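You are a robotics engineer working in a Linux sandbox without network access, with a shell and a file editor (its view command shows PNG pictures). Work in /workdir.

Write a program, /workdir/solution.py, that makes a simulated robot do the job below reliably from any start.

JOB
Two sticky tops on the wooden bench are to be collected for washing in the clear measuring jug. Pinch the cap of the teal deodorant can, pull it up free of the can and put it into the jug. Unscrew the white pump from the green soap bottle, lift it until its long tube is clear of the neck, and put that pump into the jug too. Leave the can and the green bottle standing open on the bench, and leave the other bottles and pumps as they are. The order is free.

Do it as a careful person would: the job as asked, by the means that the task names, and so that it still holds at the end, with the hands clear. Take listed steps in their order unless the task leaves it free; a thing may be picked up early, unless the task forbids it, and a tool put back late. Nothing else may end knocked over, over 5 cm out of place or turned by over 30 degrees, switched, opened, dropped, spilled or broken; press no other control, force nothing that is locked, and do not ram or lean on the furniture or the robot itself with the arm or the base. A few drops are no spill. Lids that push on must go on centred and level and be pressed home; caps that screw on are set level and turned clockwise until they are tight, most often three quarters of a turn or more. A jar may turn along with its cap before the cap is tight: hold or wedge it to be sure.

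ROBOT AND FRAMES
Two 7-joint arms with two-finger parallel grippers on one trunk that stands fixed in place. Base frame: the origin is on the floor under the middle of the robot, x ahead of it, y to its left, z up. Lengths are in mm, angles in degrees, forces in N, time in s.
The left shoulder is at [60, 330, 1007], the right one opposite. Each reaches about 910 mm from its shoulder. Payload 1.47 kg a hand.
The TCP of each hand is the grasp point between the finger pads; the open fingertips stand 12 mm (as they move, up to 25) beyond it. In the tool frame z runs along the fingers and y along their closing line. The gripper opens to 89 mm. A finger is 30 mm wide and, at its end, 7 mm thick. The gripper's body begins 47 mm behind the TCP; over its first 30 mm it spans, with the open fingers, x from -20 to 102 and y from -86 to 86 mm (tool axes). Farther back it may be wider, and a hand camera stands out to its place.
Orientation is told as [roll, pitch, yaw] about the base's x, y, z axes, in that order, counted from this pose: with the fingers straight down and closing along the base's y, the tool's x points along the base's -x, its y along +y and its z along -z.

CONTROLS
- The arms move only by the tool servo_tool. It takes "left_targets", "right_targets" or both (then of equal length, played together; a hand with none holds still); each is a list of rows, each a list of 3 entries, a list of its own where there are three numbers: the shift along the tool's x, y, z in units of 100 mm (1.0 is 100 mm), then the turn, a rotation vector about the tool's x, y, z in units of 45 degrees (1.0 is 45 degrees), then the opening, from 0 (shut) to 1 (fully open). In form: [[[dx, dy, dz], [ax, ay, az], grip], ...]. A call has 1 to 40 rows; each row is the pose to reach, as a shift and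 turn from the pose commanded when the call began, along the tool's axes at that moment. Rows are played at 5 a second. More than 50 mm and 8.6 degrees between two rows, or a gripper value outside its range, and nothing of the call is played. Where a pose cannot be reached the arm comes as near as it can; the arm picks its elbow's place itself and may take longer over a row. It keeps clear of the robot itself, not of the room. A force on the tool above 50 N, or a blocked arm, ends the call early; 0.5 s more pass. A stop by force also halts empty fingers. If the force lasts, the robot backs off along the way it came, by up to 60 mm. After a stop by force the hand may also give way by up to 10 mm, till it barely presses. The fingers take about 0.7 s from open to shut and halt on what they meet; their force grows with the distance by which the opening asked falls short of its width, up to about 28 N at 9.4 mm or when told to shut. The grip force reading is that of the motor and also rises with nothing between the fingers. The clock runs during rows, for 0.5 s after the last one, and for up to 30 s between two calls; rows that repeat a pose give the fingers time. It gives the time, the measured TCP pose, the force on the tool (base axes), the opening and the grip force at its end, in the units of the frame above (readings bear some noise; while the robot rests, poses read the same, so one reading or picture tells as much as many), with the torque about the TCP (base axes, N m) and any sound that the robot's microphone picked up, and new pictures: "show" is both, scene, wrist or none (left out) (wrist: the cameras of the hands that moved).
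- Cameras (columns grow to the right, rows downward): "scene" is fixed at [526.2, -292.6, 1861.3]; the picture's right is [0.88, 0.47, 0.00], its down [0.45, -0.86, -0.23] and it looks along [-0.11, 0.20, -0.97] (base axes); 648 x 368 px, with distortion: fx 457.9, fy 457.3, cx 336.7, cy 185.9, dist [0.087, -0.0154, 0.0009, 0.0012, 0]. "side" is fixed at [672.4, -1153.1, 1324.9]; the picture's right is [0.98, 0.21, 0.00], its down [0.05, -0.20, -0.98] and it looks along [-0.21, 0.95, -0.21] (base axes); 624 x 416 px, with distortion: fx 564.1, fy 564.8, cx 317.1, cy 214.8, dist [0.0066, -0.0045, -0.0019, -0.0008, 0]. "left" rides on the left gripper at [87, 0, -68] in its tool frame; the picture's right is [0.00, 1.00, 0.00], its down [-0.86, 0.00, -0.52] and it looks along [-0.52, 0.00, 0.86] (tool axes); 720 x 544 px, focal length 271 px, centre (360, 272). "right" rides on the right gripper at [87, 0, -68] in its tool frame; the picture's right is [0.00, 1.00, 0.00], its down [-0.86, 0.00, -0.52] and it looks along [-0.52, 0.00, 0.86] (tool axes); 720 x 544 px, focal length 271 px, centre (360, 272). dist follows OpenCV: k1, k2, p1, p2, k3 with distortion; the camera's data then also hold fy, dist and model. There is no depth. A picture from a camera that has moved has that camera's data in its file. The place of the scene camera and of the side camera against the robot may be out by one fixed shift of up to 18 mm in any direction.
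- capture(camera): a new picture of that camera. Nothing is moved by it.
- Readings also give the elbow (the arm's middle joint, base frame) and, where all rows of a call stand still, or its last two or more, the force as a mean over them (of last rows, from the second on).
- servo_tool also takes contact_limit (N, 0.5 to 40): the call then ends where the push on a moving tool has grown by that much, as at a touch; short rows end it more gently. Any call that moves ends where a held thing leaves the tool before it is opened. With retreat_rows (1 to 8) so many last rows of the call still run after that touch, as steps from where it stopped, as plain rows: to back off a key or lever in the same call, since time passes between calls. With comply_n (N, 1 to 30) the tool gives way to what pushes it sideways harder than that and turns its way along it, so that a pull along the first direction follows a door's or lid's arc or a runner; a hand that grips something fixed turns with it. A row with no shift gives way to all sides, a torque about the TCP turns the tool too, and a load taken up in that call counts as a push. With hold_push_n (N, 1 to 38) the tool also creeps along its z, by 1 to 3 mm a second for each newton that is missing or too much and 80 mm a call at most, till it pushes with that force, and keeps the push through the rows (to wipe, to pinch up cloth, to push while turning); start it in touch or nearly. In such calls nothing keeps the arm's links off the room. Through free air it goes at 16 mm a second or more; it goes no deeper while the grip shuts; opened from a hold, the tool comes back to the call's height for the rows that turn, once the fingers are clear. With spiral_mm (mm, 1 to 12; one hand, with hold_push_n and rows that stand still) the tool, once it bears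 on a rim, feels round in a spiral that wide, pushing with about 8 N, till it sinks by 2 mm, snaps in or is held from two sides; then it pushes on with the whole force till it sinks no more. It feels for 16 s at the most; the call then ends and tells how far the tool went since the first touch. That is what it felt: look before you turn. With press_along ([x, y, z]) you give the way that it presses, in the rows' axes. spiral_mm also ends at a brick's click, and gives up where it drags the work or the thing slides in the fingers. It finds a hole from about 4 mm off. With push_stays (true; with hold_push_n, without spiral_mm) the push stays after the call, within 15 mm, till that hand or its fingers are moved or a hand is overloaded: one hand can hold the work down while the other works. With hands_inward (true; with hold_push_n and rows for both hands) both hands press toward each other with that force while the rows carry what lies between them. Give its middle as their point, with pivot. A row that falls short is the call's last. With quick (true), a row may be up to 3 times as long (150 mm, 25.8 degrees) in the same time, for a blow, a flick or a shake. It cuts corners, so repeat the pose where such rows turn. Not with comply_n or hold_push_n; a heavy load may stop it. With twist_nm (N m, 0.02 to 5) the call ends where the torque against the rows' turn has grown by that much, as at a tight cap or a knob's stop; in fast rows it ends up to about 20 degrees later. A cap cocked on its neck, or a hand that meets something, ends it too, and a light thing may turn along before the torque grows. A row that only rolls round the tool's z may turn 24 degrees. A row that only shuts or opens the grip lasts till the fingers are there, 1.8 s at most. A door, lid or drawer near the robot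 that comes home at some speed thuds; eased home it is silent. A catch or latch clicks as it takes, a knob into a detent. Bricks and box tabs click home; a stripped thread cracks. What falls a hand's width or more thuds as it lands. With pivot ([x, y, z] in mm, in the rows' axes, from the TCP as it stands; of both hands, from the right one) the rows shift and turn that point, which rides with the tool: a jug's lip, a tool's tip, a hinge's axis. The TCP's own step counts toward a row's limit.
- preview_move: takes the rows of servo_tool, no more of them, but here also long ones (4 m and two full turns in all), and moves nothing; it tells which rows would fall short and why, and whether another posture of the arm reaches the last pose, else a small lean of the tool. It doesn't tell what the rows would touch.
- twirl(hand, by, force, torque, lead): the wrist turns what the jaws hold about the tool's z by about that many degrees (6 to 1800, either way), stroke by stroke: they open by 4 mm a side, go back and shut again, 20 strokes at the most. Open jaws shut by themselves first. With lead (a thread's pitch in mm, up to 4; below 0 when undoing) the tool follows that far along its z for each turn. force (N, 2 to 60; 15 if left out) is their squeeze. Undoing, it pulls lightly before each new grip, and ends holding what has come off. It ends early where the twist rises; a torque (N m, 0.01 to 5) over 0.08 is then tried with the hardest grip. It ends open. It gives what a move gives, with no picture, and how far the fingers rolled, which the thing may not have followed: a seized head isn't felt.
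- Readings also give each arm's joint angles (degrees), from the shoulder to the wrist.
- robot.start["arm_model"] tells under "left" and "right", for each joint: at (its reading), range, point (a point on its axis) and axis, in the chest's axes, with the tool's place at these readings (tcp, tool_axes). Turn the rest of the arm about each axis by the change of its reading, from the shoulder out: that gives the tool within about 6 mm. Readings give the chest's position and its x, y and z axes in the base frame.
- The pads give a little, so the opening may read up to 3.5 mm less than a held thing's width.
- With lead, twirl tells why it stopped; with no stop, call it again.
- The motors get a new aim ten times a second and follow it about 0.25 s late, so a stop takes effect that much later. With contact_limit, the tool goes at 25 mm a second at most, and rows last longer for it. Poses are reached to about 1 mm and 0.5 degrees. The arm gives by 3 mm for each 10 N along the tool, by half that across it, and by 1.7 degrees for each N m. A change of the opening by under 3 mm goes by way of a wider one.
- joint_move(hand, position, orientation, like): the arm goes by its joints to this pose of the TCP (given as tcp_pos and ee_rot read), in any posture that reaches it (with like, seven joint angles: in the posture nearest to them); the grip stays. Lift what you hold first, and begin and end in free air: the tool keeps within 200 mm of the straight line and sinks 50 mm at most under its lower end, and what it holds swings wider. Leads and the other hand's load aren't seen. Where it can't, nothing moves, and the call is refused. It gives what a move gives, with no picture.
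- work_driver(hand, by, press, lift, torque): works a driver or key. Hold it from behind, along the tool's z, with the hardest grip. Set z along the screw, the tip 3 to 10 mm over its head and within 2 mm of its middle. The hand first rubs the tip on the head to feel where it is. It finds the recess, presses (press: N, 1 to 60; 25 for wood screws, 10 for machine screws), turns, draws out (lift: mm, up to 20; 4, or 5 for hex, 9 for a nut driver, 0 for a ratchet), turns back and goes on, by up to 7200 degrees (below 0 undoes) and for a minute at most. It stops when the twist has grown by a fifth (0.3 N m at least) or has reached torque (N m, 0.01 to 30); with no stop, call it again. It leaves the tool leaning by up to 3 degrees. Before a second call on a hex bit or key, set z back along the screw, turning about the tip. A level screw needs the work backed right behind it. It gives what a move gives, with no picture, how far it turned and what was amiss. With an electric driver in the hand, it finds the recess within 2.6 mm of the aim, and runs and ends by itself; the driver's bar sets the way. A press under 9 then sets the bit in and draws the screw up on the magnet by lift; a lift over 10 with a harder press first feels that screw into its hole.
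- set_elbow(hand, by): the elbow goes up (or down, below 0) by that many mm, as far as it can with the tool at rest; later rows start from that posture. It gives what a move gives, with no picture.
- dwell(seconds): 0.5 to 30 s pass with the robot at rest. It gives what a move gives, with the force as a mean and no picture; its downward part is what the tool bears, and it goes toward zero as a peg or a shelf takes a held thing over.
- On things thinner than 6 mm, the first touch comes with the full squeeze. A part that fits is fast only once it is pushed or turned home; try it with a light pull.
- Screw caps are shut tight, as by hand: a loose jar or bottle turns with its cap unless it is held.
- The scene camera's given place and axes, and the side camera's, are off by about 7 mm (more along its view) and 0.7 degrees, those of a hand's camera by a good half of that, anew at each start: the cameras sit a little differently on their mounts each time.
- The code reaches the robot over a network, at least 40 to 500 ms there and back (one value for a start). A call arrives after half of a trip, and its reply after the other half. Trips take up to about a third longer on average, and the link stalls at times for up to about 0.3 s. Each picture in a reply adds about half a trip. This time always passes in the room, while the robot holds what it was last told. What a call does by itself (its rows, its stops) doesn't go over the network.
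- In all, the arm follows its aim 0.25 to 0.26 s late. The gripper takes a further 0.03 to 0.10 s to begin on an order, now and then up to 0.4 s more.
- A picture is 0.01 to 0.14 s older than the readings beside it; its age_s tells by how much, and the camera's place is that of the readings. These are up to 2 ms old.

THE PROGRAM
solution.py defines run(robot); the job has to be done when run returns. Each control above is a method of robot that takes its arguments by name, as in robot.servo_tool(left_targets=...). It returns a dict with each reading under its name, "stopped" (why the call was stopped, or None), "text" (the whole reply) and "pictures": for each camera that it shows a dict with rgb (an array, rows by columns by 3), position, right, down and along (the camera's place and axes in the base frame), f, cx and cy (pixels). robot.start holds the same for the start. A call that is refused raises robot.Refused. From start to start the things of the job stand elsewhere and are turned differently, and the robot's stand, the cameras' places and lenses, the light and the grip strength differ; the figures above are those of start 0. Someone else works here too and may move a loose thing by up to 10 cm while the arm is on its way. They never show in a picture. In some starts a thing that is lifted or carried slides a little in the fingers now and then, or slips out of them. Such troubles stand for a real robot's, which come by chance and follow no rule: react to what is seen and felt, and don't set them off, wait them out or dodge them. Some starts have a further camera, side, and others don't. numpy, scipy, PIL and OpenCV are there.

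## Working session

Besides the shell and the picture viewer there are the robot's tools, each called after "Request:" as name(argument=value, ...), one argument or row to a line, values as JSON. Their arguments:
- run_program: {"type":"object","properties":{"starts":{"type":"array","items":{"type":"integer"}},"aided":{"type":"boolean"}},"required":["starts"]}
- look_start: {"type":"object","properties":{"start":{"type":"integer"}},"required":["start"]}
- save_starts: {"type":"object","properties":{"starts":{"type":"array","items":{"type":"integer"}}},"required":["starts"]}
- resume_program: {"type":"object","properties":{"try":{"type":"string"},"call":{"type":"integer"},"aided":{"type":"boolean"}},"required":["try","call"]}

Start 0 reads:
time_s: 0.0
left_tcp_pos: [305.5, 96.4, 1253.1]
left_ee_rot: [0.0, 0.0, 0.0]
left_contact_force: [0.3, 0.5, 0.6]
left_moment: [0.02, 0.02, -0.01]
left_grip_width: 88.7
left_gripper_force: 0.1
left_joint angles: [39.3, -15.6, 3.1, 84.3, 0.9, 111.3, -137.4]
left_elbow: [38.3, 343.1, 1304.1]
right_tcp_pos: [287.7, -141.2, 1304.6]
right_ee_rot: [0.0, 0.0, 0.0]
right_contact_force: [0.4, 0.3, 0.2]
right_moment: [-0.02, 0.02, 0.01]
right_grip_width: 88.9
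right_gripper_force: 0.0
right_joint angles: [46.6, -15.7, -4.6, 73.5, -1.5, 122.2, -138.6]
right_elbow: [42.3, -353.7, 1303.1]
chest position: [-0.1, 0.0, 1006.9]
chest axes: [[1.0, 0.0, 0.0], [0.0, 1.0, 0.0], [0.0, 0.0, 1.0]]
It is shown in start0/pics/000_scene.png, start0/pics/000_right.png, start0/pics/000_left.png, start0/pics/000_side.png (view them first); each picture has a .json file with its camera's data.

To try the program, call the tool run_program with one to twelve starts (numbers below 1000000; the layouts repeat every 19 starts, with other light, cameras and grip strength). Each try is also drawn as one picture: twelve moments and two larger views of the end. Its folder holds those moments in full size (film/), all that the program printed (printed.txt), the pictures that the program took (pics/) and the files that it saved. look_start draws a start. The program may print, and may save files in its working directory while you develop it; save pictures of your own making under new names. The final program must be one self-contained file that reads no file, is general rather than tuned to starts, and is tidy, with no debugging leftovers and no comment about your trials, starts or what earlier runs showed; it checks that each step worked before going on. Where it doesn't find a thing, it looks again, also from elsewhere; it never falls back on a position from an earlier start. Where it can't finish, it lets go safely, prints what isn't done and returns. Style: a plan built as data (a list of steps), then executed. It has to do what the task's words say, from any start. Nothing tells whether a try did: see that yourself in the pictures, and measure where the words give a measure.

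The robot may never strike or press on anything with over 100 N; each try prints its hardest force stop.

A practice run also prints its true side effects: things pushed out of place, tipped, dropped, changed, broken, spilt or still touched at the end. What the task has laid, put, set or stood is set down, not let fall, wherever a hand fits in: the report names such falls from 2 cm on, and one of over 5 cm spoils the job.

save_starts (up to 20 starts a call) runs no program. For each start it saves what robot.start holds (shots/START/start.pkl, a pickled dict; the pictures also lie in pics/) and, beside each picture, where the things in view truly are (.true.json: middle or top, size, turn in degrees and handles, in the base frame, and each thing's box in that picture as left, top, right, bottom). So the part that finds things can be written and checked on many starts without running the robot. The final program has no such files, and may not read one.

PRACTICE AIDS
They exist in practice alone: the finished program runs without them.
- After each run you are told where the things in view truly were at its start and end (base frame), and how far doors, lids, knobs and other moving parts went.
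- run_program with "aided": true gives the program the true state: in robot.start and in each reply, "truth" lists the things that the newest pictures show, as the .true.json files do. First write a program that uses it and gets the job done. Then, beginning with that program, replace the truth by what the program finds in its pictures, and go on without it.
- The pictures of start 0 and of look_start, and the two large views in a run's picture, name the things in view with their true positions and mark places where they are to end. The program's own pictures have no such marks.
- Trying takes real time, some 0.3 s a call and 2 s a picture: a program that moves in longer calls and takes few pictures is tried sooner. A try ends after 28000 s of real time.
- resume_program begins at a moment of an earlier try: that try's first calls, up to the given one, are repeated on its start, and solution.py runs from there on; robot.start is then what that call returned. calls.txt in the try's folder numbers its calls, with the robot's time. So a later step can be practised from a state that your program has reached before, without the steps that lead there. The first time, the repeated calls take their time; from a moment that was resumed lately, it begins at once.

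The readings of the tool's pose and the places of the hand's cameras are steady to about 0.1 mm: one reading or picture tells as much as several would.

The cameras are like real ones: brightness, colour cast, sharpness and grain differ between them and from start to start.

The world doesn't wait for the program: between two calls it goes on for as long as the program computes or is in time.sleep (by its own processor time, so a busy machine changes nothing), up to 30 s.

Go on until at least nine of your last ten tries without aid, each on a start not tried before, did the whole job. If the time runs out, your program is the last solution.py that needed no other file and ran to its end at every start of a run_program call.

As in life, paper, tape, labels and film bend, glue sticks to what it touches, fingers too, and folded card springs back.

```bash
cd /workdir; ls -laR . | head -50; cat start0/pics/*.json; nproc; python3 -c "import cv2, scipy, sys; print(cv2.__version__, scipy.__version__, sys.version)"
```

```text
.:
total 16
drwxr-xr-x  4 agent agent 4096 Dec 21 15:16 .
drwxr-xr-x 22 root  root  4096 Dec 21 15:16 ..
drwxr-xr-x  2 agent agent 4096 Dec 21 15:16 pics
drwxr-xr-x  3 agent agent 4096 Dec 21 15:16 start0

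./pics:
total 8
drwxr-xr-x 2 agent agent 4096 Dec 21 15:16 .
drwxr-xr-x 4 agent agent 4096 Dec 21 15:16 ..

./start0:
total 12
drwxr-xr-x 3 agent agent 4096 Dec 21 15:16 .
drwxr-xr-x 4 agent agent 4096 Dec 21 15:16 ..
drwxr-xr-x 2 agent agent 4096 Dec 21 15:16 pics

./start0/pics:
total 1492
drwxr-xr-x 2 agent agent   4096 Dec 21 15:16 .
drwxr-xr-x 3 agent agent   4096 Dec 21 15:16 ..
-rw-r--r-- 1 agent agent    192 Jan  1  1970 000_left.json
-rw-r--r-- 1 agent agent 458873 Jan  1  1970 000_left.png
-rw-r--r-- 1 agent agent    194 Jan  1  1970 000_right.json
-rw-r--r-- 1 agent agent 417413 Jan  1  1970 000_right.png
-rw-r--r-- 1 agent agent    272 Jan  1  1970 000_scene.json
-rw-r--r-- 1 agent agent 309108 Jan  1  1970 000_scene.png
-rw-r--r-- 1 agent agent    276 Jan  1  1970 000_side.json
-rw-r--r-- 1 agent agent 308132 Jan  1  1970 000_side.png
{"position": [218.4, 96.5, 1321.0], "right": [0.0004, 1.0, -0.001], "down": [0.8567, 0.0001, 0.5158], "along": [0.5158, -0.0011, -0.8567], "f": 270.9, "cx": 360.0, "cy": 272.0, "age_s": 0.099}{"position": [200.5, -141.6, 1372.6], "right": [0.0003, 1.0, -0.0009], "down": [0.8565, 0.0002, 0.5161], "along": [0.5161, -0.001, -0.8565], "f": 270.9, "cx": 360.0, "cy": 272.0, "age_s": 0.108}{"position": [526.2, -292.6, 1861.3], "right": [0.8846, 0.4663, 0.0], "down": [0.4541, -0.8613, -0.2279], "along": [-0.1063, 0.2016, -0.9737], "f": 457.9, "cx": 336.7, "cy": 185.9, "fy": 457.3, "dist": [0.087, -0.0154, 0.0009, 0.0012, 0], "model": "radial", "age_s": 0.09}{"position": [672.4, -1153.1, 1324.9], "right": [0.9767, 0.2147, 0.0], "down": [0.0451, -0.205, -0.9777], "along": [-0.2099, 0.9549, -0.2099], "f": 564.1, "cx": 317.1, "cy": 214.8, "fy": 564.8, "dist": [0.0066, -0.0045, -0.0019, -0.0008, 0], "model": "radial", "age_s": 0.105}2
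4.12.0 1.16.1 3.13.15 (main, Aug  5 2026, 12:25:43) [GCC 15.3.0]
```

View /workdir/start0/pics/000_scene.png

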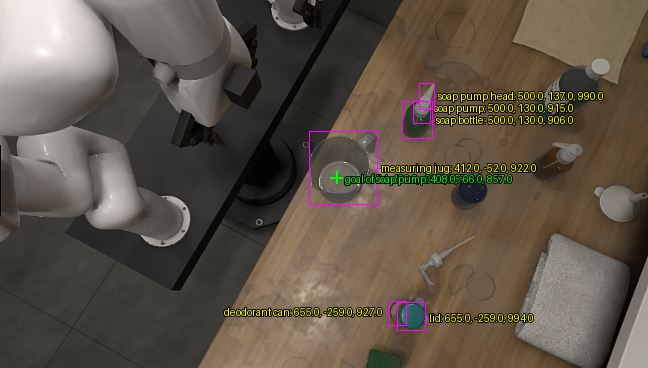

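View /workdir/start0/pics/000_right.png

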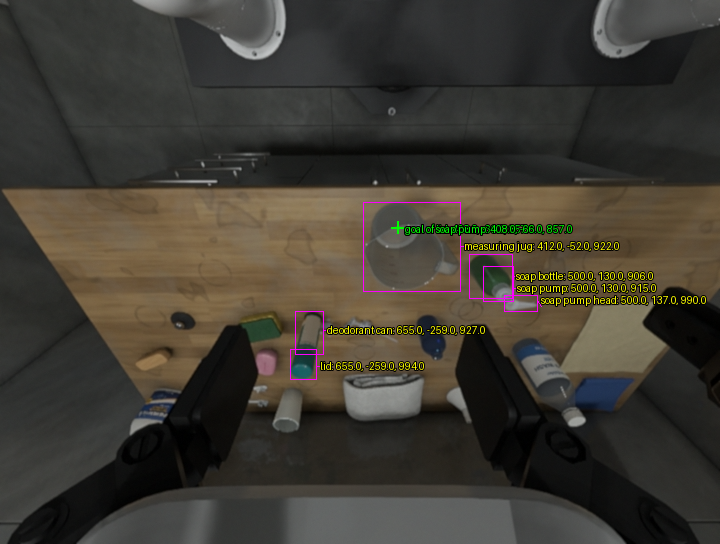

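View /workdir/start0/pics/000_left.png

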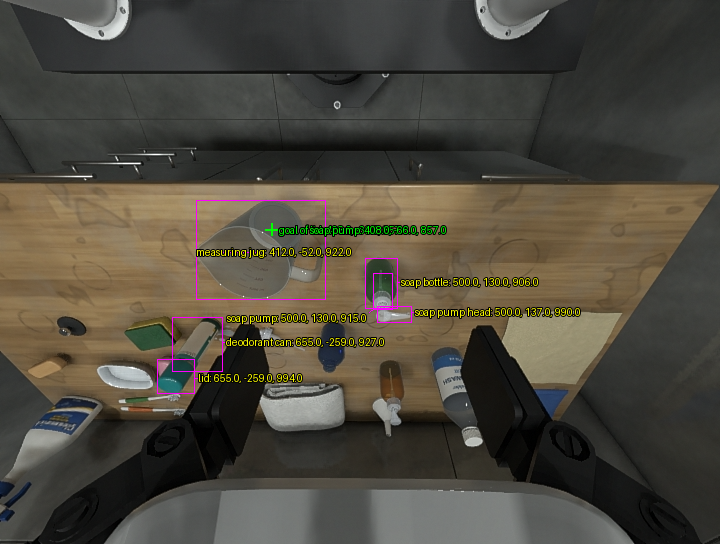

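View /workdir/start0/pics/000_side.png

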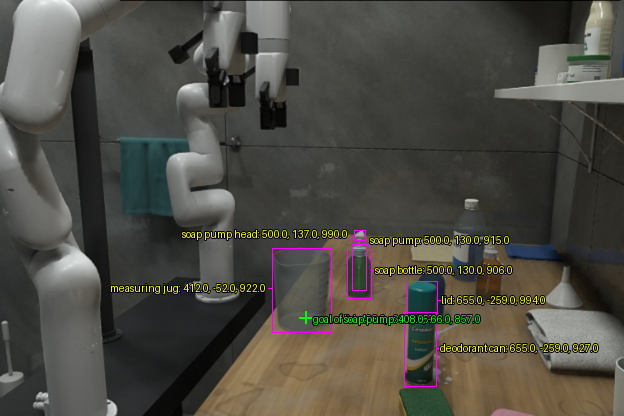

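Request:
save_starts(
  starts=[0,1,2,3,4,5,6,7,8,9,10,11,12,13,14,15,16,17,18],
)

```text
shots/0: start.pkl, pics/000_scene.true.json, pics/000_right.true.json, pics/000_left.true.json, pics/000_side.true.json
shots/1: start.pkl, pics/000_scene.true.json, pics/000_right.true.json, pics/000_left.true.json, pics/000_side.true.json
shots/2: start.pkl, pics/000_scene.true.json, pics/000_right.true.json, pics/000_left.true.json, pics/000_side.true.json
shots/3: start.pkl, pics/000_scene.true.json, pics/000_right.true.json, pics/000_left.true.json, pics/000_side.true.json
shots/4: start.pkl, pics/000_scene.true.json, pics/000_right.true.json, pics/000_left.true.json, pics/000_side.true.json
shots/5: start.pkl, pics/000_scene.true.json, pics/000_right.true.json, pics/000_left.true.json, pics/000_side.true.json
shots/6: start.pkl, pics/000_scene.true.json, pics/000_right.true.json, pics/000_left.true.json, pics/000_side.true.json
shots/7: start.pkl, pics/000_scene.true.json, pics/000_right.true.json, pics/000_left.true.json, pics/000_side.true.json
shots/8: start.pkl, pics/000_scene.true.json, pics/000_right.true.json, pics/000_left.true.json, pics/000_side.true.json
shots/9: start.pkl, pics/000_scene.true.json, pics/000_right.true.json, pics/000_left.true.json, pics/000_side.true.json
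shots/10: start.pkl, pics/000_scene.true.json, pics/000_right.true.json, pics/000_left.true.json, pics/000_side.true.json
shots/11: start.pkl, pics/000_scene.true.json, pics/000_right.true.json, pics/000_left.true.json, pics/000_side.true.json
shots/12: start.pkl, pics/000_scene.true.json, pics/000_right.true.json, pics/000_left.true.json, pics/000_side.true.json
shots/13: start.pkl, pics/000_scene.true.json, pics/000_right.true.json, pics/000_left.true.json, pics/000_side.true.json
shots/14: start.pkl, pics/000_scene.true.json, pics/000_right.true.json, pics/000_left.true.json, pics/000_side.true.json
shots/15: start.pkl, pics/000_scene.true.json, pics/000_right.true.json, pics/000_left.true.json, pics/000_side.true.json
shots/16: start.pkl, pics/000_scene.true.json, pics/000_right.true.json, pics/000_left.true.json, pics/000_side.true.json
shots/17: start.pkl, pics/000_scene.true.json, pics/000_right.true.json, pics/000_left.true.json, pics/000_side.true.json
shots/18: start.pkl, pics/000_scene.true.json, pics/000_right.true.json, pics/000_left.true.json, pics/000_side.true.json
```

```bash
cd /workdir; ls shots/0 shots/0/pics; cat shots/0/pics/000_scene.true.json; echo; python3 -c "
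import pickle
s=pickle.load(open('shots/0/start.pkl','rb'))
for k,v in s.items():
    if k=='pictures':
        for c,p in v.items(): print(c,{a:(b if a!='rgb' else b.shape) for a,b in p.items()})
    else: print(k,':',v)
"
```

```text
shots/0:
pics
start.pkl

shots/0/pics:
000_left.json
000_left.png
000_left.true.json
000_right.json
000_right.png
000_right.true.json
000_scene.json
000_scene.png
000_scene.true.json
000_side.json
000_side.png
000_side.true.json
{"time_s": 0.0, "things": [{"name": "deodorant can", "centre": [655.0, -259.0, 927.0], "size": [48.0, 48.0, 154.0], "yaw": 15.0, "tilt": 0, "foot_top_z": [850.0, 1004.0], "box": [389, 301, 406, 325]}, {"name": "lid", "centre": [655.0, -259.0, 994.0], "size": [48.0, 48.0, 43.0], "yaw": 15.0, "tilt": 0, "foot_top_z": [973.0, 1016.0], "box": [397, 302, 425, 330]}, {"name": "measuring jug", "centre": [412.0, -52.0, 922.0], "size": [173.0, 120.0, 145.0], "yaw": 72.0, "tilt": 0, "foot_top_z": [850.0, 995.0], "handles": [[437.0, 25.0, 930.0]], "box": [309, 131, 377, 204]}, {"name": "soap bottle", "centre": [500.0, 130.0, 906.0], "size": [58.0, 58.0, 112.0], "yaw": 90.0, "tilt": 0, "foot_top_z": [850.0, 961.0], "box": [402, 101, 432, 138]}, {"name": "soap pump", "centre": [500.0, 130.0, 915.0], "size": [32.0, 32.0, 116.0], "yaw": 90.0, "tilt": 0, "foot_top_z": [857.0, 973.0], "box": [413, 101, 430, 123]}, {"name": "soap pump head", "centre": [500.0, 137.0, 990.0], "handles": [[500.0, 130.0, 997.0]], "moves": "slides", "axis": [0.0, 0.0, -1.0], "now": -0.0, "shut_open": [0.0, 12.0], "box": [419, 83, 434, 109]}]}
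stopped : None
text : time_s: 0.0
left_tcp_pos: [305.5, 96.4, 1253.1]
left_ee_rot: [0.0, 0.0, 0.0]
left_contact_force: [0.3, 0.5, 0.6]
left_moment: [0.02, 0.02, -0.01]
left_grip_width: 88.7
left_gripper_force: 0.1
left_joint angles: [39.3, -15.6, 3.1, 84.3, 0.9, 111.3, -137.4]
left_elbow: [38.3, 343.1, 1304.1]
right_tcp_pos: [287.7, -141.2, 1304.6]
right_ee_rot: [0.0, 0.0, 0.0]
right_contact_force: [0.4, 0.3, 0.2]
right_moment: [-0.02, 0.02, 0.01]
right_grip_width: 88.9
right_gripper_force: 0.0
right_joint angles: [46.6, -15.7, -4.6, 73.5, -1.5, 122.2, -138.6]
right_elbow: [42.3, -353.7, 1303.1]
chest position: [-0.1, 0.0, 1006.9]
chest axes: [[1.0, 0.0, 0.0], [0.0, 1.0, 0.0], [0.0, 0.0, 1.0]]
time_s : 0.0
left_tcp_pos : [305.5, 96.4, 1253.1]
left_ee_rot : [0.0, 0.0, 0.0]
left_contact_force : [0.3, 0.5, 0.6]
left_moment : [0.02, 0.02, -0.01]
left_grip_width : 88.7
left_gripper_force : 0.1
left_joint angles : [39.3, -15.6, 3.1, 84.3, 0.9, 111.3, -137.4]
left_elbow : [38.3, 343.1, 1304.1]
right_tcp_pos : [287.7, -141.2, 1304.6]
right_ee_rot : [0.0, 0.0, 0.0]
right_contact_force : [0.4, 0.3, 0.2]
right_moment : [-0.02, 0.02, 0.01]
right_grip_width : 88.9
right_gripper_force : 0.0
right_joint angles : [46.6, -15.7, -4.6, 73.5, -1.5, 122.2, -138.6]
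right_elbow : [42.3, -353.7, 1303.1]
chest position : [-0.1, 0.0, 1006.9]
chest axes : [[1.0, 0.0, 0.0], [0.0, 1.0, 0.0], [0.0, 0.0, 1.0]]
scene {'position': array([ 526.2, -292.6, 1861.3]), 'right': array([0.8846, 0.4663, 0.    ]), 'down': array([ 0.4541, -0.8613, -0.2279]), 'along': array([-0.1063,  0.2016, -0.9737]), 'f': 457.9, 'cx': 336.7, 'cy': 185.9, 'fy': 457.3, 'dist': array([ 0.087 , -0.0154,  0.0009,  0.0012,  0.    ]), 'model': 'radial', 'age_s': 0.09, 'rgb': (368, 648, 3)}
right {'position': array([ 200.5, -141.6, 1372.6]), 'right': array([ 3.e-04,  1.e+00, -9.e-04]), 'down': array([8.565e-01, 2.000e-04, 5.161e-01]), 'along': array([ 0.5161, -0.001 , -0.8565]), 'f': 270.9, 'cx': 360.0, 'cy': 272.0, 'age_s': 0.108, 'rgb': (544, 720, 3)}
left {'position': array([ 218.4,   96.5, 1321. ]), 'right': array([ 4.e-04,  1.e+00, -1.e-03]), 'down': array([8.567e-01, 1.000e-04, 5.158e-01]), 'along': array([ 0.5158, -0.0011, -0.8567]), 'f': 270.9, 'cx': 360.0, 'cy': 272.0, 'age_s': 0.099, 'rgb': (544, 720, 3)}
side {'position': array([  672.4, -1153.1,  1324.9]), 'right': array([0.9767, 0.2147, 0.    ]), 'down': array([ 0.0451, -0.205 , -0.9777]), 'along': array([-0.2099,  0.9549, -0.2099]), 'f': 564.1, 'cx': 317.1, 'cy': 214.8, 'fy': 564.8, 'dist': array([ 0.0066, -0.0045, -0.0019, -0.0008,  0.    ]), 'model': 'radial', 'age_s': 0.105, 'rgb': (416, 624, 3)}
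arm_model : {'left': {'at': [39.34, -15.62, 3.06, 84.28, 0.89, 111.31, -137.39], 'range': [[-175.0, 175.0], [-116.0, 118.0], [-175.0, 175.0], [-3.0, 181.0], [-175.0, 175.0], [-95.0, 178.0], [-175.0, 175.0]], 'point': [[60.0, 330.0, 0.0], [60.0, 330.0, 0.0], [-1.0, 380.0, 282.2], [36.3, 345.8, 296.3], [249.6, 148.0, 493.0], [249.6, 148.0, 493.0], [305.5, 96.5, 396.0]], 'axis': [[0.0, 0.0, -1.0], [0.6339, 0.7734, 0.0], [0.2082, -0.1707, -0.9631], [0.6728, 0.7397, 0.0144], [-0.6857, 0.6307, -0.3634], [0.677, 0.736, 0.0], [0.0, 0.0, 1.0]], 'slides': [False, False, False, False, False, False, False], 'tcp': [305.5, 96.5, 246.2], 'tool_axes': [[-1.0, 0.0001, 0.0], [0.0001, 1.0, 0.0], [0.0, 0.0, -1.0]]}, 'right': {'at': [46.6, -15.75, -4.59, 73.45, -1.47, 122.24, -138.6], 'range': [[-175.0, 175.0], [-116.0, 118.0], [-175.0, 175.0], [-3.0, 181.0], [-175.0, 175.0], [-95.0, 178.0], [-175.0, 175.0]], 'point': [[60.0, -330.0, 0.0], [60.0, -330.0, 0.0], [5.4, -387.8, 282.0], [43.0, -354.1, 296.2], [230.7, -191.3, 544.5], [230.7, -191.3, 544.5], [287.7, -141.1, 447.5]], 'axis': [[0.0, 0.0, 1.0], [-0.7266, 0.6871, 0.0], [-0.1865, -0.1972, 0.9625], [-0.6713, 0.7409, 0.0217], [0.6345, 0.5593, 0.5335], [-0.6613, 0.7502, 0.0], [0.0001, 0.0001, -1.0]], 'slides': [False, False, False, False, False, False, False], 'tcp': [287.7, -141.1, 297.7], 'tool_axes': [[-1.0, 0.0, -0.0001], [0.0, 1.0, 0.0001], [0.0001, 0.0001, -1.0]]}}
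```

```bash
cd /workdir; python3 -c "
import pickle,json
for i in range(19):
    s=pickle.load(open(f'shots/{i}/start.pkl','rb'))
    print(i,list(s['pictures']), s['left_tcp_pos'],s['left_ee_rot'],s['right_tcp_pos'],s['right_ee_rot'],s['chest position'])
    p=s['pictures']['scene']; print('   scene',p['position'],p['along'],p['f'],p['rgb'].shape)
    seen={}
    for c in s['pictures']:
        t=json.load(open(f'shots/{i}/pics/000_{c}.true.json'))
        for o in (t if isinstance(t,list) else t['things']):
            seen.setdefault(o['name'],o)
    for n,o in seen.items(): print('    ',{k:v for k,v in o.items() if 'box' not in k})
" | head -120
```

```text
0 ['scene', 'right', 'left', 'side'] [305.5, 96.4, 1253.1] [0.0, 0.0, 0.0] [287.7, -141.2, 1304.6] [0.0, 0.0, 0.0] [-0.1, 0.0, 1006.9]
   scene [ 526.2 -292.6 1861.3] [-0.1063  0.2016 -0.9737] 457.9 (368, 648, 3)
     {'name': 'deodorant can', 'centre': [655.0, -259.0, 927.0], 'size': [48.0, 48.0, 154.0], 'yaw': 15.0, 'tilt': 0, 'foot_top_z': [850.0, 1004.0]}
     {'name': 'lid', 'centre': [655.0, -259.0, 994.0], 'size': [48.0, 48.0, 43.0], 'yaw': 15.0, 'tilt': 0, 'foot_top_z': [973.0, 1016.0]}
     {'name': 'measuring jug', 'centre': [412.0, -52.0, 922.0], 'size': [173.0, 120.0, 145.0], 'yaw': 72.0, 'tilt': 0, 'foot_top_z': [850.0, 995.0], 'handles': [[437.0, 25.0, 930.0]]}
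     {'name': 'soap bottle', 'centre': [500.0, 130.0, 906.0], 'size': [58.0, 58.0, 112.0], 'yaw': 90.0, 'tilt': 0, 'foot_top_z': [850.0, 961.0]}
     {'name': 'soap pump', 'centre': [500.0, 130.0, 915.0], 'size': [32.0, 32.0, 116.0], 'yaw': 90.0, 'tilt': 0, 'foot_top_z': [857.0, 973.0]}
     {'name': 'soap pump head', 'centre': [500.0, 137.0, 990.0], 'handles': [[500.0, 130.0, 997.0]], 'moves': 'slides', 'axis': [0.0, 0.0, -1.0], 'now': -0.0, 'shut_open': [0.0, 12.0]}
1 ['scene', 'right', 'left', 'side'] [530.8, 57.9, 1185.8] [0.0, 0.0, 0.2] [304.2, -245.9, 1266.2] [-0.1, -0.1, 0.0] [0.2, 0.1, 1007.1]
   scene [ 599.6 -211.3 1860.9] [-0.2275  0.0786 -0.9706] 497.2 (368, 648, 3)
     {'name': 'deodorant can', 'centre': [415.0, -387.0, 927.0], 'size': [48.0, 48.0, 154.0], 'yaw': -131.0, 'tilt': 0, 'foot_top_z': [850.0, 1004.0]}
     {'name': 'lid', 'centre': [415.0, -387.0, 994.0], 'size': [48.0, 48.0, 43.0], 'yaw': -131.0, 'tilt': 0, 'foot_top_z': [973.0, 1016.0]}
     {'name': 'measuring jug', 'centre': [558.0, -20.0, 922.0], 'size': [173.0, 120.0, 145.0], 'yaw': 131.0, 'tilt': 0, 'foot_top_z': [850.0, 995.0], 'handles': [[506.0, 41.0, 930.0]]}
     {'name': 'soap bottle', 'centre': [550.0, 130.0, 906.0], 'size': [58.0, 58.0, 112.0], 'yaw': 90.0, 'tilt': 0, 'foot_top_z': [850.0, 961.0]}
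     {'name': 'soap pump', 'centre': [550.0, 130.0, 915.0], 'size': [32.0, 32.0, 116.0], 'yaw': 90.0, 'tilt': 0, 'foot_top_z': [857.0, 973.0]}
     {'name': 'soap pump head', 'centre': [550.0, 137.0, 990.0], 'handles': [[550.0, 130.0, 997.0]], 'moves': 'slides', 'axis': [0.0, 0.0, -1.0], 'now': -0.0, 'shut_open': [0.0, 12.0]}
     {'name': 'bottle cap', 'centre': [810.0, 310.0, 1048.0], 'size': [33.0, 33.0, 16.0], 'yaw': -100.0, 'tilt': 0, 'foot_top_z': [1040.0, 1056.0]}
2 ['scene', 'right', 'left', 'side'] [297.2, 119.6, 1267.8] [0.0, 0.0, 0.0] [358.7, -156.3, 1260.3] [0.1, -0.1, 0.0] [0.1, 0.1, 1006.8]
   scene [ 189.7  128.6 1870.4] [ 0.2299 -0.2265 -0.9465] 497.2 (368, 648, 3)
     {'name': 'deodorant can', 'centre': [355.0, -203.0, 927.0], 'size': [48.0, 48.0, 154.0], 'yaw': 7.0, 'tilt': 0, 'foot_top_z': [850.0, 1004.0]}
     {'name': 'lid', 'centre': [355.0, -203.0, 994.0], 'size': [48.0, 48.0, 43.0], 'yaw': 7.0, 'tilt': 0, 'foot_top_z': [973.0, 1016.0]}
     {'name': 'measuring jug', 'centre': [457.0, -67.0, 922.0], 'size': [173.0, 120.0, 145.0], 'yaw': -98.0, 'tilt': 0, 'foot_top_z': [850.0, 995.0], 'handles': [[446.0, -147.0, 930.0]]}
     {'name': 'soap bottle', 'centre': [500.0, 230.0, 906.0], 'size': [58.0, 58.0, 112.0], 'yaw': 90.0, 'tilt': 0, 'foot_top_z': [850.0, 961.0]}
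     {'name': 'soap pump', 'centre': [500.0, 230.0, 915.0], 'size': [32.0, 32.0, 116.0], 'yaw': 90.0, 'tilt': 0, 'foot_top_z': [857.0, 973.0]}
     {'name': 'soap pump head', 'centre': [500.0, 237.0, 990.0], 'handles': [[500.0, 230.0, 997.0]], 'moves': 'slides', 'axis': [0.0, 0.0, -1.0], 'now': -0.0, 'shut_open': [0.0, 12.0]}
3 ['scene', 'right', 'left', 'side'] [363.2, 146.8, 1210.2] [0.0, 0.0, 0.0] [290.4, -135.5, 1286.9] [0.0, 0.0, 0.1] [0.0, 0.1, 1006.9]
   scene [ 667.8 -289.8 2200.3] [-0.1627  0.2076 -0.9646] 497.2 (368, 648, 3)
     {'name': 'deodorant can', 'centre': [696.0, -231.0, 927.0], 'size': [48.0, 48.0, 154.0], 'yaw': -125.0, 'tilt': 0, 'foot_top_z': [850.0, 1004.0]}
     {'name': 'lid', 'centre': [696.0, -231.0, 994.0], 'size': [48.0, 48.0, 43.0], 'yaw': -125.0, 'tilt': 0, 'foot_top_z': [973.0, 1016.0]}
     {'name': 'measuring jug', 'centre': [502.0, 32.0, 922.0], 'size': [173.0, 120.0, 145.0], 'yaw': 64.0, 'tilt': 0, 'foot_top_z': [850.0, 995.0], 'handles': [[537.0, 105.0, 930.0]]}
     {'name': 'soap bottle', 'centre': [500.0, 180.0, 906.0], 'size': [58.0, 58.0, 112.0], 'yaw': 90.0, 'tilt': 0, 'foot_top_z': [850.0, 961.0]}
     {'name': 'soap pump', 'centre': [500.0, 180.0, 915.0], 'size': [32.0, 32.0, 116.0], 'yaw': 90.0, 'tilt': 0, 'foot_top_z': [857.0, 973.0]}
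     {'name': 'soap pump head', 'centre': [500.0, 187.0, 990.0], 'handles': [[500.0, 180.0, 997.0]], 'moves': 'slides', 'axis': [0.0, 0.0, -1.0], 'now': -0.0, 'shut_open': [0.0, 12.0]}
4 ['scene', 'right', 'left', 'side'] [317.0, 47.4, 1185.8] [0.0, 0.0, 0.0] [334.9, -202.8, 1248.1] [0.0, 0.0, 0.0] [-0.0, -0.2, 1007.0]
   scene [ 601.5 -180.3 1904.2] [-0.1996  0.1244 -0.9719] 380.0 (368, 648, 3)
     {'name': 'deodorant can', 'centre': [575.0, -356.0, 927.0], 'size': [48.0, 48.0, 154.0], 'yaw': 56.0, 'tilt': 0, 'foot_top_z': [850.0, 1004.0]}
     {'name': 'lid', 'centre': [575.0, -356.0, 994.0], 'size': [48.0, 48.0, 43.0], 'yaw': 56.0, 'tilt': 0, 'foot_top_z': [973.0, 1016.0]}
     {'name': 'measuring jug', 'centre': [411.0, -206.0, 922.0], 'size': [173.0, 120.0, 145.0], 'yaw': 5.0, 'tilt': 0, 'foot_top_z': [850.0, 995.0], 'handles': [[491.0, -199.0, 930.0]]}
     {'name': 'soap bottle', 'centre': [500.0, 180.0, 906.0], 'size': [58.0, 58.0, 112.0], 'yaw': 90.0, 'tilt': 0, 'foot_top_z': [850.0, 961.0]}
     {'name': 'soap pump', 'centre': [500.0, 180.0, 915.0], 'size': [32.0, 32.0, 116.0], 'yaw': 90.0, 'tilt': 0, 'foot_top_z': [857.0, 973.0]}
     {'name': 'soap pump head', 'centre': [500.0, 187.0, 990.0], 'handles': [[500.0, 180.0, 997.0]], 'moves': 'slides', 'axis': [0.0, 0.0, -1.0], 'now': -0.0, 'shut_open': [0.0, 12.0]}
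5 ['scene', 'right', 'left', 'side'] [371.8, 122.8, 1236.9] [0.0, 0.0, 0.0] [326.1, -217.1, 1247.5] [0.0, 0.0, 0.0] [0.1, 0.1, 1007.0]
   scene [ 738.9  -18.8 1866.4] [-0.4027 -0.0727 -0.9124] 497.2 (368, 648, 3)
     {'name': 'deodorant can', 'centre': [528.0, -364.0, 927.0], 'size': [48.0, 48.0, 154.0], 'yaw': -40.0, 'tilt': 0, 'foot_top_z': [850.0, 1004.0]}
     {'name': 'lid', 'centre': [528.0, -364.0, 994.0], 'size': [48.0, 48.0, 43.0], 'yaw': -40.0, 'tilt': 0, 'foot_top_z': [973.0, 1016.0]}
     {'name': 'measuring jug', 'centre': [527.0, -129.0, 922.0], 'size': [173.0, 120.0, 145.0], 'yaw': 22.0, 'tilt': 0, 'foot_top_z': [850.0, 995.0], 'handles': [[601.0, -98.0, 930.0]]}
     {'name': 'soap bottle', 'centre': [500.0, 230.0, 906.0], 'size': [58.0, 58.0, 112.0], 'yaw': 90.0, 'tilt': 0, 'foot_top_z': [850.0, 961.0]}
     {'name': 'soap pump', 'centre': [500.0, 230.0, 915.0], 'size': [32.0, 32.0, 116.0], 'yaw': 90.0, 'tilt': 0, 'foot_top_z': [857.0, 973.0]}
     {'name': 'soap pump head', 'centre': [500.0, 237.0, 990.0], 'handles': [[500.0, 230.0, 997.0]], 'moves': 'slides', 'axis': [0.0, 0.0, -1.0], 'now': -0.0, 'shut_open': [0.0, 12.0]}
6 ['scene', 'right', 'left', 'side'] [281.0, 153.9, 1303.2] [0.0, 0.0, 0.0] [303.3, -102.6, 1294.6] [0.0, 0.0, 0.0] [-0.2, 0.1, 1006.9]
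   scene [ 469.5 -228.1 1785.4] [-0.0188  0.3394 -0.9404] 497.2 (368, 648, 3)
     {'name': 'deodorant can', 'centre': [510.0, -109.0, 927.0], 'size': [48.0, 48.0, 154.0], 'yaw': 72.0, 'tilt': 0, 'foot_top_z': [850.0, 1004.0]}
     {'name': 'lid', 'centre': [510.0, -109.0, 994.0], 'size': [48.0, 48.0, 43.0], 'yaw': 72.0, 'tilt': 0, 'foot_top_z': [973.0, 1016.0]}
     {'name': 'measuring jug', 'centre': [443.0, 51.0, 922.0], 'size': [173.0, 120.0, 145.0], 'yaw': 93.0, 'tilt': 0, 'foot_top_z': [850.0, 995.0], 'handles': [[440.0, 131.0, 930.0]]}
     {'name': 'soap bottle', 'centre': [550.0, 180.0, 906.0], 'size': [58.0, 58.0, 112.0], 'yaw': 90.0, 'tilt': 0, 'foot_top_z': [850.0, 961.0]}
     {'name': 'soap pump', 'centre': [550.0, 180.0, 915.0], 'size': [32.0, 32.0, 116.0], 'yaw': 90.0, 'tilt': 0, 'foot_top_z': [857.0, 973.0]}
     {'name': 'soap pump head', 'centre': [550.0, 187.0, 990.0], 'handles': [[550.0, 180.0, 997.0]], 'moves': 'slides', 'axis': [0.0, 0.0, -1.0], 'now': -0.0, 'shut_open': [0.0, 12.0]}
7 ['scene', 'right', 'left', 'side'] [364.3, 143.8, 1237.0] [0.0, 0.0, 0.0] [341.3, -191.9, 1280.2] [0.0, -0.1, 0.0] [-0.0, -0.1, 1007.0]
   scene [ 454.  -184.6 1835.6] [-0.1     0.2197 -0.9704] 461.8 (368, 648, 3)
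     {'name': 'deodorant can', 'centre': [390.0, -227.0, 927.0], 'size': [48.0, 48.0, 154.0], 'yaw': 27.0, 'tilt': 0, 'foot_top_z': [850.0, 1004.0]}
     {'name': 'lid', 'centre': [390.0, -227.0, 994.0], 'size': [48.0, 48.0, 43.0], 'yaw': 27.0, 'tilt': 0, 'foot_top_z': [973.0, 1016.0]}
     {'name': 'measuring jug', 'centre': [430.0, -87.0, 922.0], 'size': [173.0, 120.0, 145.0], 'yaw': 160.0, 'tilt': 0, 'foot_top_z': [850.0, 995.0], 'handles': [[355.0, -60.0, 930.0]]}
     {'name': 'soap bottle', 'centre': [500.0, 130.0, 906.0], 'size': [58.0, 58.0, 112.0], 'yaw': 90.0, 'tilt': 0, 'foot_top_z': [850.0, 961.0]}
     {'name': 'soap pump', 'centre': [500.0, 130.0, 915.0], 'size': [32.0, 32.0, 116.0], 'yaw': 90.0, 'tilt': 0, 'foot_top_z': [857.0, 973.0]}
     {'name': 'soap pump head', 'centre': [500.0, 137.0, 990.0], 'handles': [[500.0, 130.0, 997.0]], 'moves': 'slides', 'axis': [0.0, 0.0, -1.0], 'now': -0.0, 'shut_open': [0.0, 12.0]}
8 ['scene', 'right', 'left', 'side'] [291.2, 133.5, 1301.9] [0.0, 0.0, 0.0] [296.6, -120.9, 1289.4] [0.0, 0.0, 0.0] [-0.1, -0.2, 1006.9]
   scene [ 669.5 -121.8 1861.1] [-0.2453  0.1063 -0.9636] 338.8 (368, 648, 3)
     {'name': 'deodorant can', 'centre': [721.0, -203.0, 927.0], 'size': [48.0, 48.0, 154.0], 'yaw': 84.0, 'tilt': 0, 'foot_top_z': [850.0, 1004.0]}
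     {'name': 'lid', 'centre': [721.0, -203.0, 994.0], 'size': [48.0, 48.0, 43.0], 'yaw': 84.0, 'tilt': 0, 'foot_top_z': [973.0, 1016.0]}
     {'name': 'measuring jug', 'centre': [546.0, -143.0, 922.0], 'size': [173.0, 120.0, 145.0], 'yaw': 93.0, 'tilt': 0, 'foot_top_z': [850.0, 995.0], 'handles': [[542.0, -63.0, 930.0]]}
     {'name': 'soap bottle', 'centre': [500.0, 180.0, 906.0], 'size': [58.0, 58.0, 112.0], 'yaw': 90.0, 'tilt': 0, 'foot_top_z': [850.0, 961.0]}
     {'name': 'soap pump', 'centre': [500.0, 180.0, 915.0], 'size': [32.0, 32.0, 116.0], 'yaw': 90.0, 'tilt': 0, 'foot_top_z': [857.0, 973.0]}
     {'name': 'soap pump head', 'centre': [500.0, 187.0, 990.0], 'handles': [[500.0, 180.0, 997.0]], 'moves': 'slides', 'axis': [0.0, 0.0, -1.0], 'now': -0.0, 'shut_open': [0.0, 12.0]}
9 ['scene', 'right', 'left', 'side'] [298.5, 116.6, 1301.1] [0.0, 0.0, 0.0] [301.8, -107.1, 1281.7] [0.0, 0.0, 0.0] [-0.1, -0.1, 1007.0]
   scene [ 452.1 -148.4 1837.4] [-0.0537  0.1608 -0.9855] 497.2 (368, 648, 3)
     {'name': 'deodorant can', 'centre': [522.0, -141.0, 927.0], 'size': [48.0, 48.0, 154.0], 'yaw': -136.0, 'tilt': 0, 'foot_top_z': [850.0, 1004.0]}
     {'name': 'lid', 'centre': [522.0, -141.0, 994.0], 'size': [48.0, 48.0, 43.0], 'yaw': -136.0, 'tilt': 0, 'foot_top_z': [973.0, 1016.0]}
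     {'name': 'measuring jug', 'centre': [387.0, -136.0, 922.0], 'size': [173.0, 120.0, 145.0], 'yaw': 93.0, 'tilt': 0, 'foot_top_z': [850.0, 995.0], 'handles': [[382.0, -56.0, 930.0]]}
     {'name': 'soap bottle', 'centre': [500.0, 180.0, 906.0], 'size': [58.0, 58.0, 112.0], 'yaw': 90.0, 'tilt': 0, 'foot_top_z': [850.0, 961.0]}
     {'name': 'soap pump', 'centre': [500.0, 180.0, 915.0], 'size': [32.0, 32.0, 116.0], 'yaw': 90.0, 'tilt': 0, 'foot_top_z': [857.0, 973.0]}
     {'name': 'soap pump head', 'centre': [500.0, 187.0, 990.0], 'handles': [[500.0, 180.0, 997.0]], 'moves': 'slides', 'axis': [0.0, 0.0, -1.0], 'now': -0.0, 'shut_open': [0.0, 12.0]}
10 ['scene', 'right', 'left', 'side'] [285.2, 146.2, 1285.9] [0.0, 0.0, 0.0] [371.5, -123.7, 1232.9] [0.0, 0.0, 0.0] [-0.1, 0.1, 1007.1]
   scene [ 436.8 -125.3 1804.3] [-0.0791  0.1713 -0.982 ] 493.8 (368, 648, 3)
     {'name': 'deodorant can', 'centre': [484.0, -159.0, 927.0], 'size': [48.0, 48.0, 154.0], 'yaw': -91.0, 'tilt': 0, 'foot_top_z': [850.0, 1004.0]}
     {'name': 'lid', 'centre': [484.0, -159.0, 994.0], 'size': [48.0, 48.0, 43.0], 'yaw': -91.0, 'tilt': 0, 'foot_top_z': [973.0, 1016.0]}
     {'name': 'measuring jug', 'centre': [503.0, 26.0, 922.0], 'size': [173.0, 120.0, 145.0], 'yaw': 7.0, 'tilt': 0, 'foot_top_z': [850.0, 995.0], 'handles': [[582.0, 35.0, 930.0]]}
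     {'name': 'soap bottle', 'centre': [500.0, 180.0, 906.0], 'size': [58.0, 58.0, 112.0], 'yaw': 90.0, 'tilt': 0, 'foot_top_z': [850.0, 961.0]}
     {'name': 'soap pump', 'centre': [500.0, 180.0, 915.0], 'size': [32.0, 32.0, 116.0], 'yaw': 90.0, 'tilt': 0, 'foot_top_z': [857.0, 973.0]}
     {'name': 'soap pump head', 'centre': [500.0, 187.0, 990.0], 'handles': [[500.0, 180.0, 997.0]], 'moves': 'slides', 'axis': [0.0, 0.0, -1.0], 'now': -0.0, 'shut_open': [0.0, 12.0]}
11 ['scene', 'right', 'left', 'side'] [338.8, 196.7, 1246.2] [0.0, 0.0, 0.0] [293.7, -128.1, 1285.9] [0.0, 0.0, 0.0] [-0.1, -0.0, 1007.1]
   scene [ 438.2 -161.8 1851.4] [-0.0424  0.2076 -0.9773] 445.1 (368, 648, 3)
     {'name': 'deodorant can', 'centre': [605.0, -179.0, 927.0], 'size': [48.0, 48.0, 154.0], 'yaw': 43.0, 'tilt': 0, 'foot_top_z': [850.0, 1004.0]}
     {'name': 'lid', 'centre': [605.0, -179.0, 994.0], 'size': [48.0, 48.0, 43.0], 'yaw': 43.0, 'tilt': 0, 'foot_top_z': [973.0, 1016.0]}
     {'name': 'measuring jug', 'centre': [457.0, 53.0, 922.0], 'size': [173.0, 120.0, 145.0], 'yaw': -155.0, 'tilt': 0, 'foot_top_z': [850.0, 995.0], 'handles': [[384.0, 19.0, 930.0]]}
     {'name': 'soap bottle', 'centre': [500.0, 230.0, 906.0], 'size': [58.0, 58.0, 112.0], 'yaw': 90.0, 'tilt': 0, 'foot_top_z': [850.0, 961.0]}
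     {'name': 'soap pump', 'centre': [500.0, 230.0, 915.0], 'size': [32.0, 32.0, 116.0], 'yaw': 90.0, 'tilt': 0, 'foot_top_z': [857.0, 973.0]}
     {'name': 'soap pump head', 'centre': [500.0, 237.0, 990.0], 'handles': [[500.0, 230.0, 997.0]], 'moves': 'slides', 'axis': [0.0, 0.0, -1.0], 'now': -0.0, 'shut_open': [0.0, 12.0]}
12 ['scene', 'right', 'left', 'side'] [309.3, 83.9, 1291.3] [0.0, 0.0, 0.0] [281.9, -152.6, 1292.4] [0.0, 0.0, 0.0] [0.0, -0.1, 1007.0]
   scene [ 485.  -235.4 1866. ] [-0.1348  0.1868 -0.9731] 388.7 (368, 648, 3)
     {'name': 'deodorant can', 'centre': [479.0, -315.0, 927.0], 'size': [48.0, 48.0, 154.0], 'yaw': 106.0, 'tilt': 0, 'foot_top_z': [850.0, 1004.0]}
     {'name': 'lid', 'centre': [479.0, -315.0, 994.0], 'size': [48.0, 48.0, 43.0], 'yaw': 106.0, 'tilt': 0, 'foot_top_z': [973.0, 1016.0]}
     {'name': 'measuring jug', 'centre': [487.0, 58.0, 922.0], 'size': [173.0, 120.0, 145.0], 'yaw': -120.0, 'tilt': 0, 'foot_top_z': [850.0, 995.0], 'handles': [[447.0, -12.0, 930.0]]}
     {'name': 'soap bottle', 'centre': [500.0, 230.0, 906.0], 'size': [58.0, 58.0, 112.0], 'yaw': 90.0, 'tilt': 0, 'foot_top_z': [850.0, 961.0]}
     {'name': 'soap pump', 'centre': [500.0, 230.0, 915.0], 'size': [32.0, 32.0, 116.0], 'yaw': 90.0, 'tilt': 0, 'foot_top_z': [857.0, 973.0]}
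     {'name': 'soap pump head', 'centre': [500.0, 237.0, 990.0], 'handles': [[500.0, 230.0, 997.0]], 'moves': 'slides', 'axis': [0.0, 0.0, -1.0], 'now': -0.0, 'shut_open': [0.0, 12.0]}
13 ['scene', 'right', 'left', 'side'] [388.6, 49.8, 1274.3] [0.0, 0.0, 0.0] [317.8, -228.8, 1251.7] [0.0, 0.0, 0.0] [0.0, 0.0, 1006.9]
   scene [ 334.7 -357.2 1866.3] [ 0.009   0.3042 -0.9526] 361.6 (368, 648, 3)
     {'name': 'deodorant can', 'centre': [420.0, -392.0, 927.0], 'size': [48.0, 48.0, 154.0], 'yaw': 55.0, 'tilt': 0, 'foot_top_z': [850.0, 1004.0]}
     {'name': 'lid', 'centre': [420.0, -392.0, 994.0], 'size': [48.0, 48.0, 43.0], 'yaw': 55.0, 'tilt': 0, 'foot_top_z': [973.0, 1016.0]}
     {'name': 'measuring jug', 'centre': [477.0, 5.0, 922.0], 'size': [173.0, 120.0, 145.0], 'yaw': -65.0, 'tilt': 0, 'foot_top_z': [850.0, 995.0], 'handles': [[512.0, -68.0, 930.0]]}
     {'name': 'soap bottle', 'centre': [500.0, 180.0, 906.0], 'size': [58.0, 58.0, 112.0], 'yaw': 90.0, 'tilt': 0, 'foot_top_z': [850.0, 961.0]}
     {'name': 'soap pump', 'centre': [500.0, 180.0, 915.0], 'size': [32.0, 32.0, 116.0], 'yaw': 90.0, 'tilt': 0, 'foot_top_z': [857.0, 973.0]}
     {'name': 'soap pump head', 'centre': [500.0, 187.0, 990.0], 'handles': [[500.0, 180.0, 997.0]], 'moves': 'slides', 'axis': [0.0, 0.0, -1.0], 'now': -0.0, 'shut_open': [0.0, 12.0]}
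14 ['scene', 'right', 'left', 'side'] [350.8, 173.6, 1236.8] [0.0, 0.0, 0.0] [288.5, -138.8, 1297.1] [0.0, 0.0, 0.1] [-0.1, -0.1, 1007.0]
   scene [ 349.1 -106.3 1859.3] [ 0.113   0.131  -0.9849] 497.2 (368, 648, 3)
     {'name': 'deodorant can', 'centre': [582.0, -186.0, 927.0], 'size': [48.0, 48.0, 154.0], 'yaw': 29.0, 'tilt': 0, 'foot_top_z': [850.0, 1004.0]}
     {'name': 'lid', 'centre': [582.0, -186.0, 994.0], 'size': [48.0, 48.0, 43.0], 'yaw': 29.0, 'tilt': 0, 'foot_top_z': [973.0, 1016.0]}
     {'name': 'measuring jug', 'centre': [414.0, -8.0, 922.0], 'size': [173.0, 120.0, 145.0], 'yaw': 121.0, 'tilt': 0, 'foot_top_z': [850.0, 995.0], 'handles': [[372.0, 61.0, 930.0]]}
     {'name': 'soap bottle', 'centre': [500.0, 180.0, 906.0], 'size': [58.0, 58.0, 112.0], 'yaw': 90.0, 'tilt': 0, 'foot_top_z': [850.0, 961.0]}
     {'name': 'soap pump', 'centre': [500.0, 180.0, 915.0], 'size': [32.0, 32.0, 116.0], 'yaw': 90.0, 'tilt': 0, 'foot_top_z': [857.0, 973.0]}
```

```bash
cd /workdir; cat > sheet.py <<'E'
import pickle,sys,cv2,numpy as np
def sheet(ims,cols,fn):
    h=max(i.shape[0] for i in ims); w=max(i.shape[1] for i in ims)
    rows=(len(ims)+cols-1)//cols
    S=np.zeros((rows*h,cols*w,3),np.uint8)
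    for k,i in enumerate(ims): S[k//cols*h:k//cols*h+i.shape[0],k%cols*w:k%cols*w+i.shape[1]]=i
    cv2.imwrite(fn,S[...,::-1])
if __name__=='__main__':
    cam=sys.argv[1]; ids=[int(a) for a in sys.argv[3:]]
    ims=[]
    for i in ids:
        s=pickle.load(open(f'shots/{i}/start.pkl','rb'))
        if cam not in s['pictures']: continue
        im=s['pictures'][cam]['rgb'].copy(); cv2.putText(im,str(i),(5,25),0,0.9,(255,255,0),2); ims.append(im)
    sheet(ims,3,sys.argv[2])
E
mkdir -p v; python3 sheet.py scene v/a.png 0 1 2 3 4 5 6 7 8 9 10 11; python3 sheet.py scene v/b.png 12 13 14 15 16 17 18; python3 -c "
import pickle,json
for i in range(19):
    s=pickle.load(open(f'shots/{i}/start.pkl','rb'))
    seen={}
    for c in s['pictures']:
        t=json.load(open(f'shots/{i}/pics/000_{c}.true.json'))
        for o in t['things']:
            seen.setdefault(o['name'],o)
    print(i,len(s['pictures']),'can',seen['deodorant can']['centre'],'jug',seen['measuring jug']['centre'],seen['measuring jug']['yaw'],'bottle',seen['soap bottle']['centre'],seen['soap bottle']['yaw'],[k for k in seen][6:])
"
```

```text
0 4 can [655.0, -259.0, 927.0] jug [412.0, -52.0, 922.0] 72.0 bottle [500.0, 130.0, 906.0] 90.0 []
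1 4 can [415.0, -387.0, 927.0] jug [558.0, -20.0, 922.0] 131.0 bottle [550.0, 130.0, 906.0] 90.0 ['bottle cap']
2 4 can [355.0, -203.0, 927.0] jug [457.0, -67.0, 922.0] -98.0 bottle [500.0, 230.0, 906.0] 90.0 []
3 4 can [696.0, -231.0, 927.0] jug [502.0, 32.0, 922.0] 64.0 bottle [500.0, 180.0, 906.0] 90.0 []
4 4 can [575.0, -356.0, 927.0] jug [411.0, -206.0, 922.0] 5.0 bottle [500.0, 180.0, 906.0] 90.0 []
5 4 can [528.0, -364.0, 927.0] jug [527.0, -129.0, 922.0] 22.0 bottle [500.0, 230.0, 906.0] 90.0 []
6 4 can [510.0, -109.0, 927.0] jug [443.0, 51.0, 922.0] 93.0 bottle [550.0, 180.0, 906.0] 90.0 []
7 4 can [390.0, -227.0, 927.0] jug [430.0, -87.0, 922.0] 160.0 bottle [500.0, 130.0, 906.0] 90.0 []
8 4 can [721.0, -203.0, 927.0] jug [546.0, -143.0, 922.0] 93.0 bottle [500.0, 180.0, 906.0] 90.0 []
9 4 can [522.0, -141.0, 927.0] jug [387.0, -136.0, 922.0] 93.0 bottle [500.0, 180.0, 906.0] 90.0 []
10 4 can [484.0, -159.0, 927.0] jug [503.0, 26.0, 922.0] 7.0 bottle [500.0, 180.0, 906.0] 90.0 []
11 4 can [605.0, -179.0, 927.0] jug [457.0, 53.0, 922.0] -155.0 bottle [500.0, 230.0, 906.0] 90.0 []
12 4 can [479.0, -315.0, 927.0] jug [487.0, 58.0, 922.0] -120.0 bottle [500.0, 230.0, 906.0] 90.0 []
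13 4 can [420.0, -392.0, 927.0] jug [477.0, 5.0, 922.0] -65.0 bottle [500.0, 180.0, 906.0] 90.0 []
14 4 can [582.0, -186.0, 927.0] jug [414.0, -8.0, 922.0] 121.0 bottle [500.0, 180.0, 906.0] 90.0 []
15 4 can [550.0, -366.0, 927.0] jug [398.0, -50.0, 922.0] 171.0 bottle [500.0, 180.0, 906.0] 90.0 []
16 4 can [479.0, -197.0, 927.0] jug [398.0, 39.0, 922.0] 8.0 bottle [500.0, 230.0, 906.0] 90.0 []
17 4 can [612.0, -409.0, 927.0] jug [511.0, -17.0, 922.0] 153.0 bottle [550.0, 130.0, 906.0] 90.0 []
18 4 can [454.0, -263.0, 927.0] jug [501.0, -154.0, 922.0] 3.0 bottle [500.0, 130.0, 906.0] 90.0 []
```

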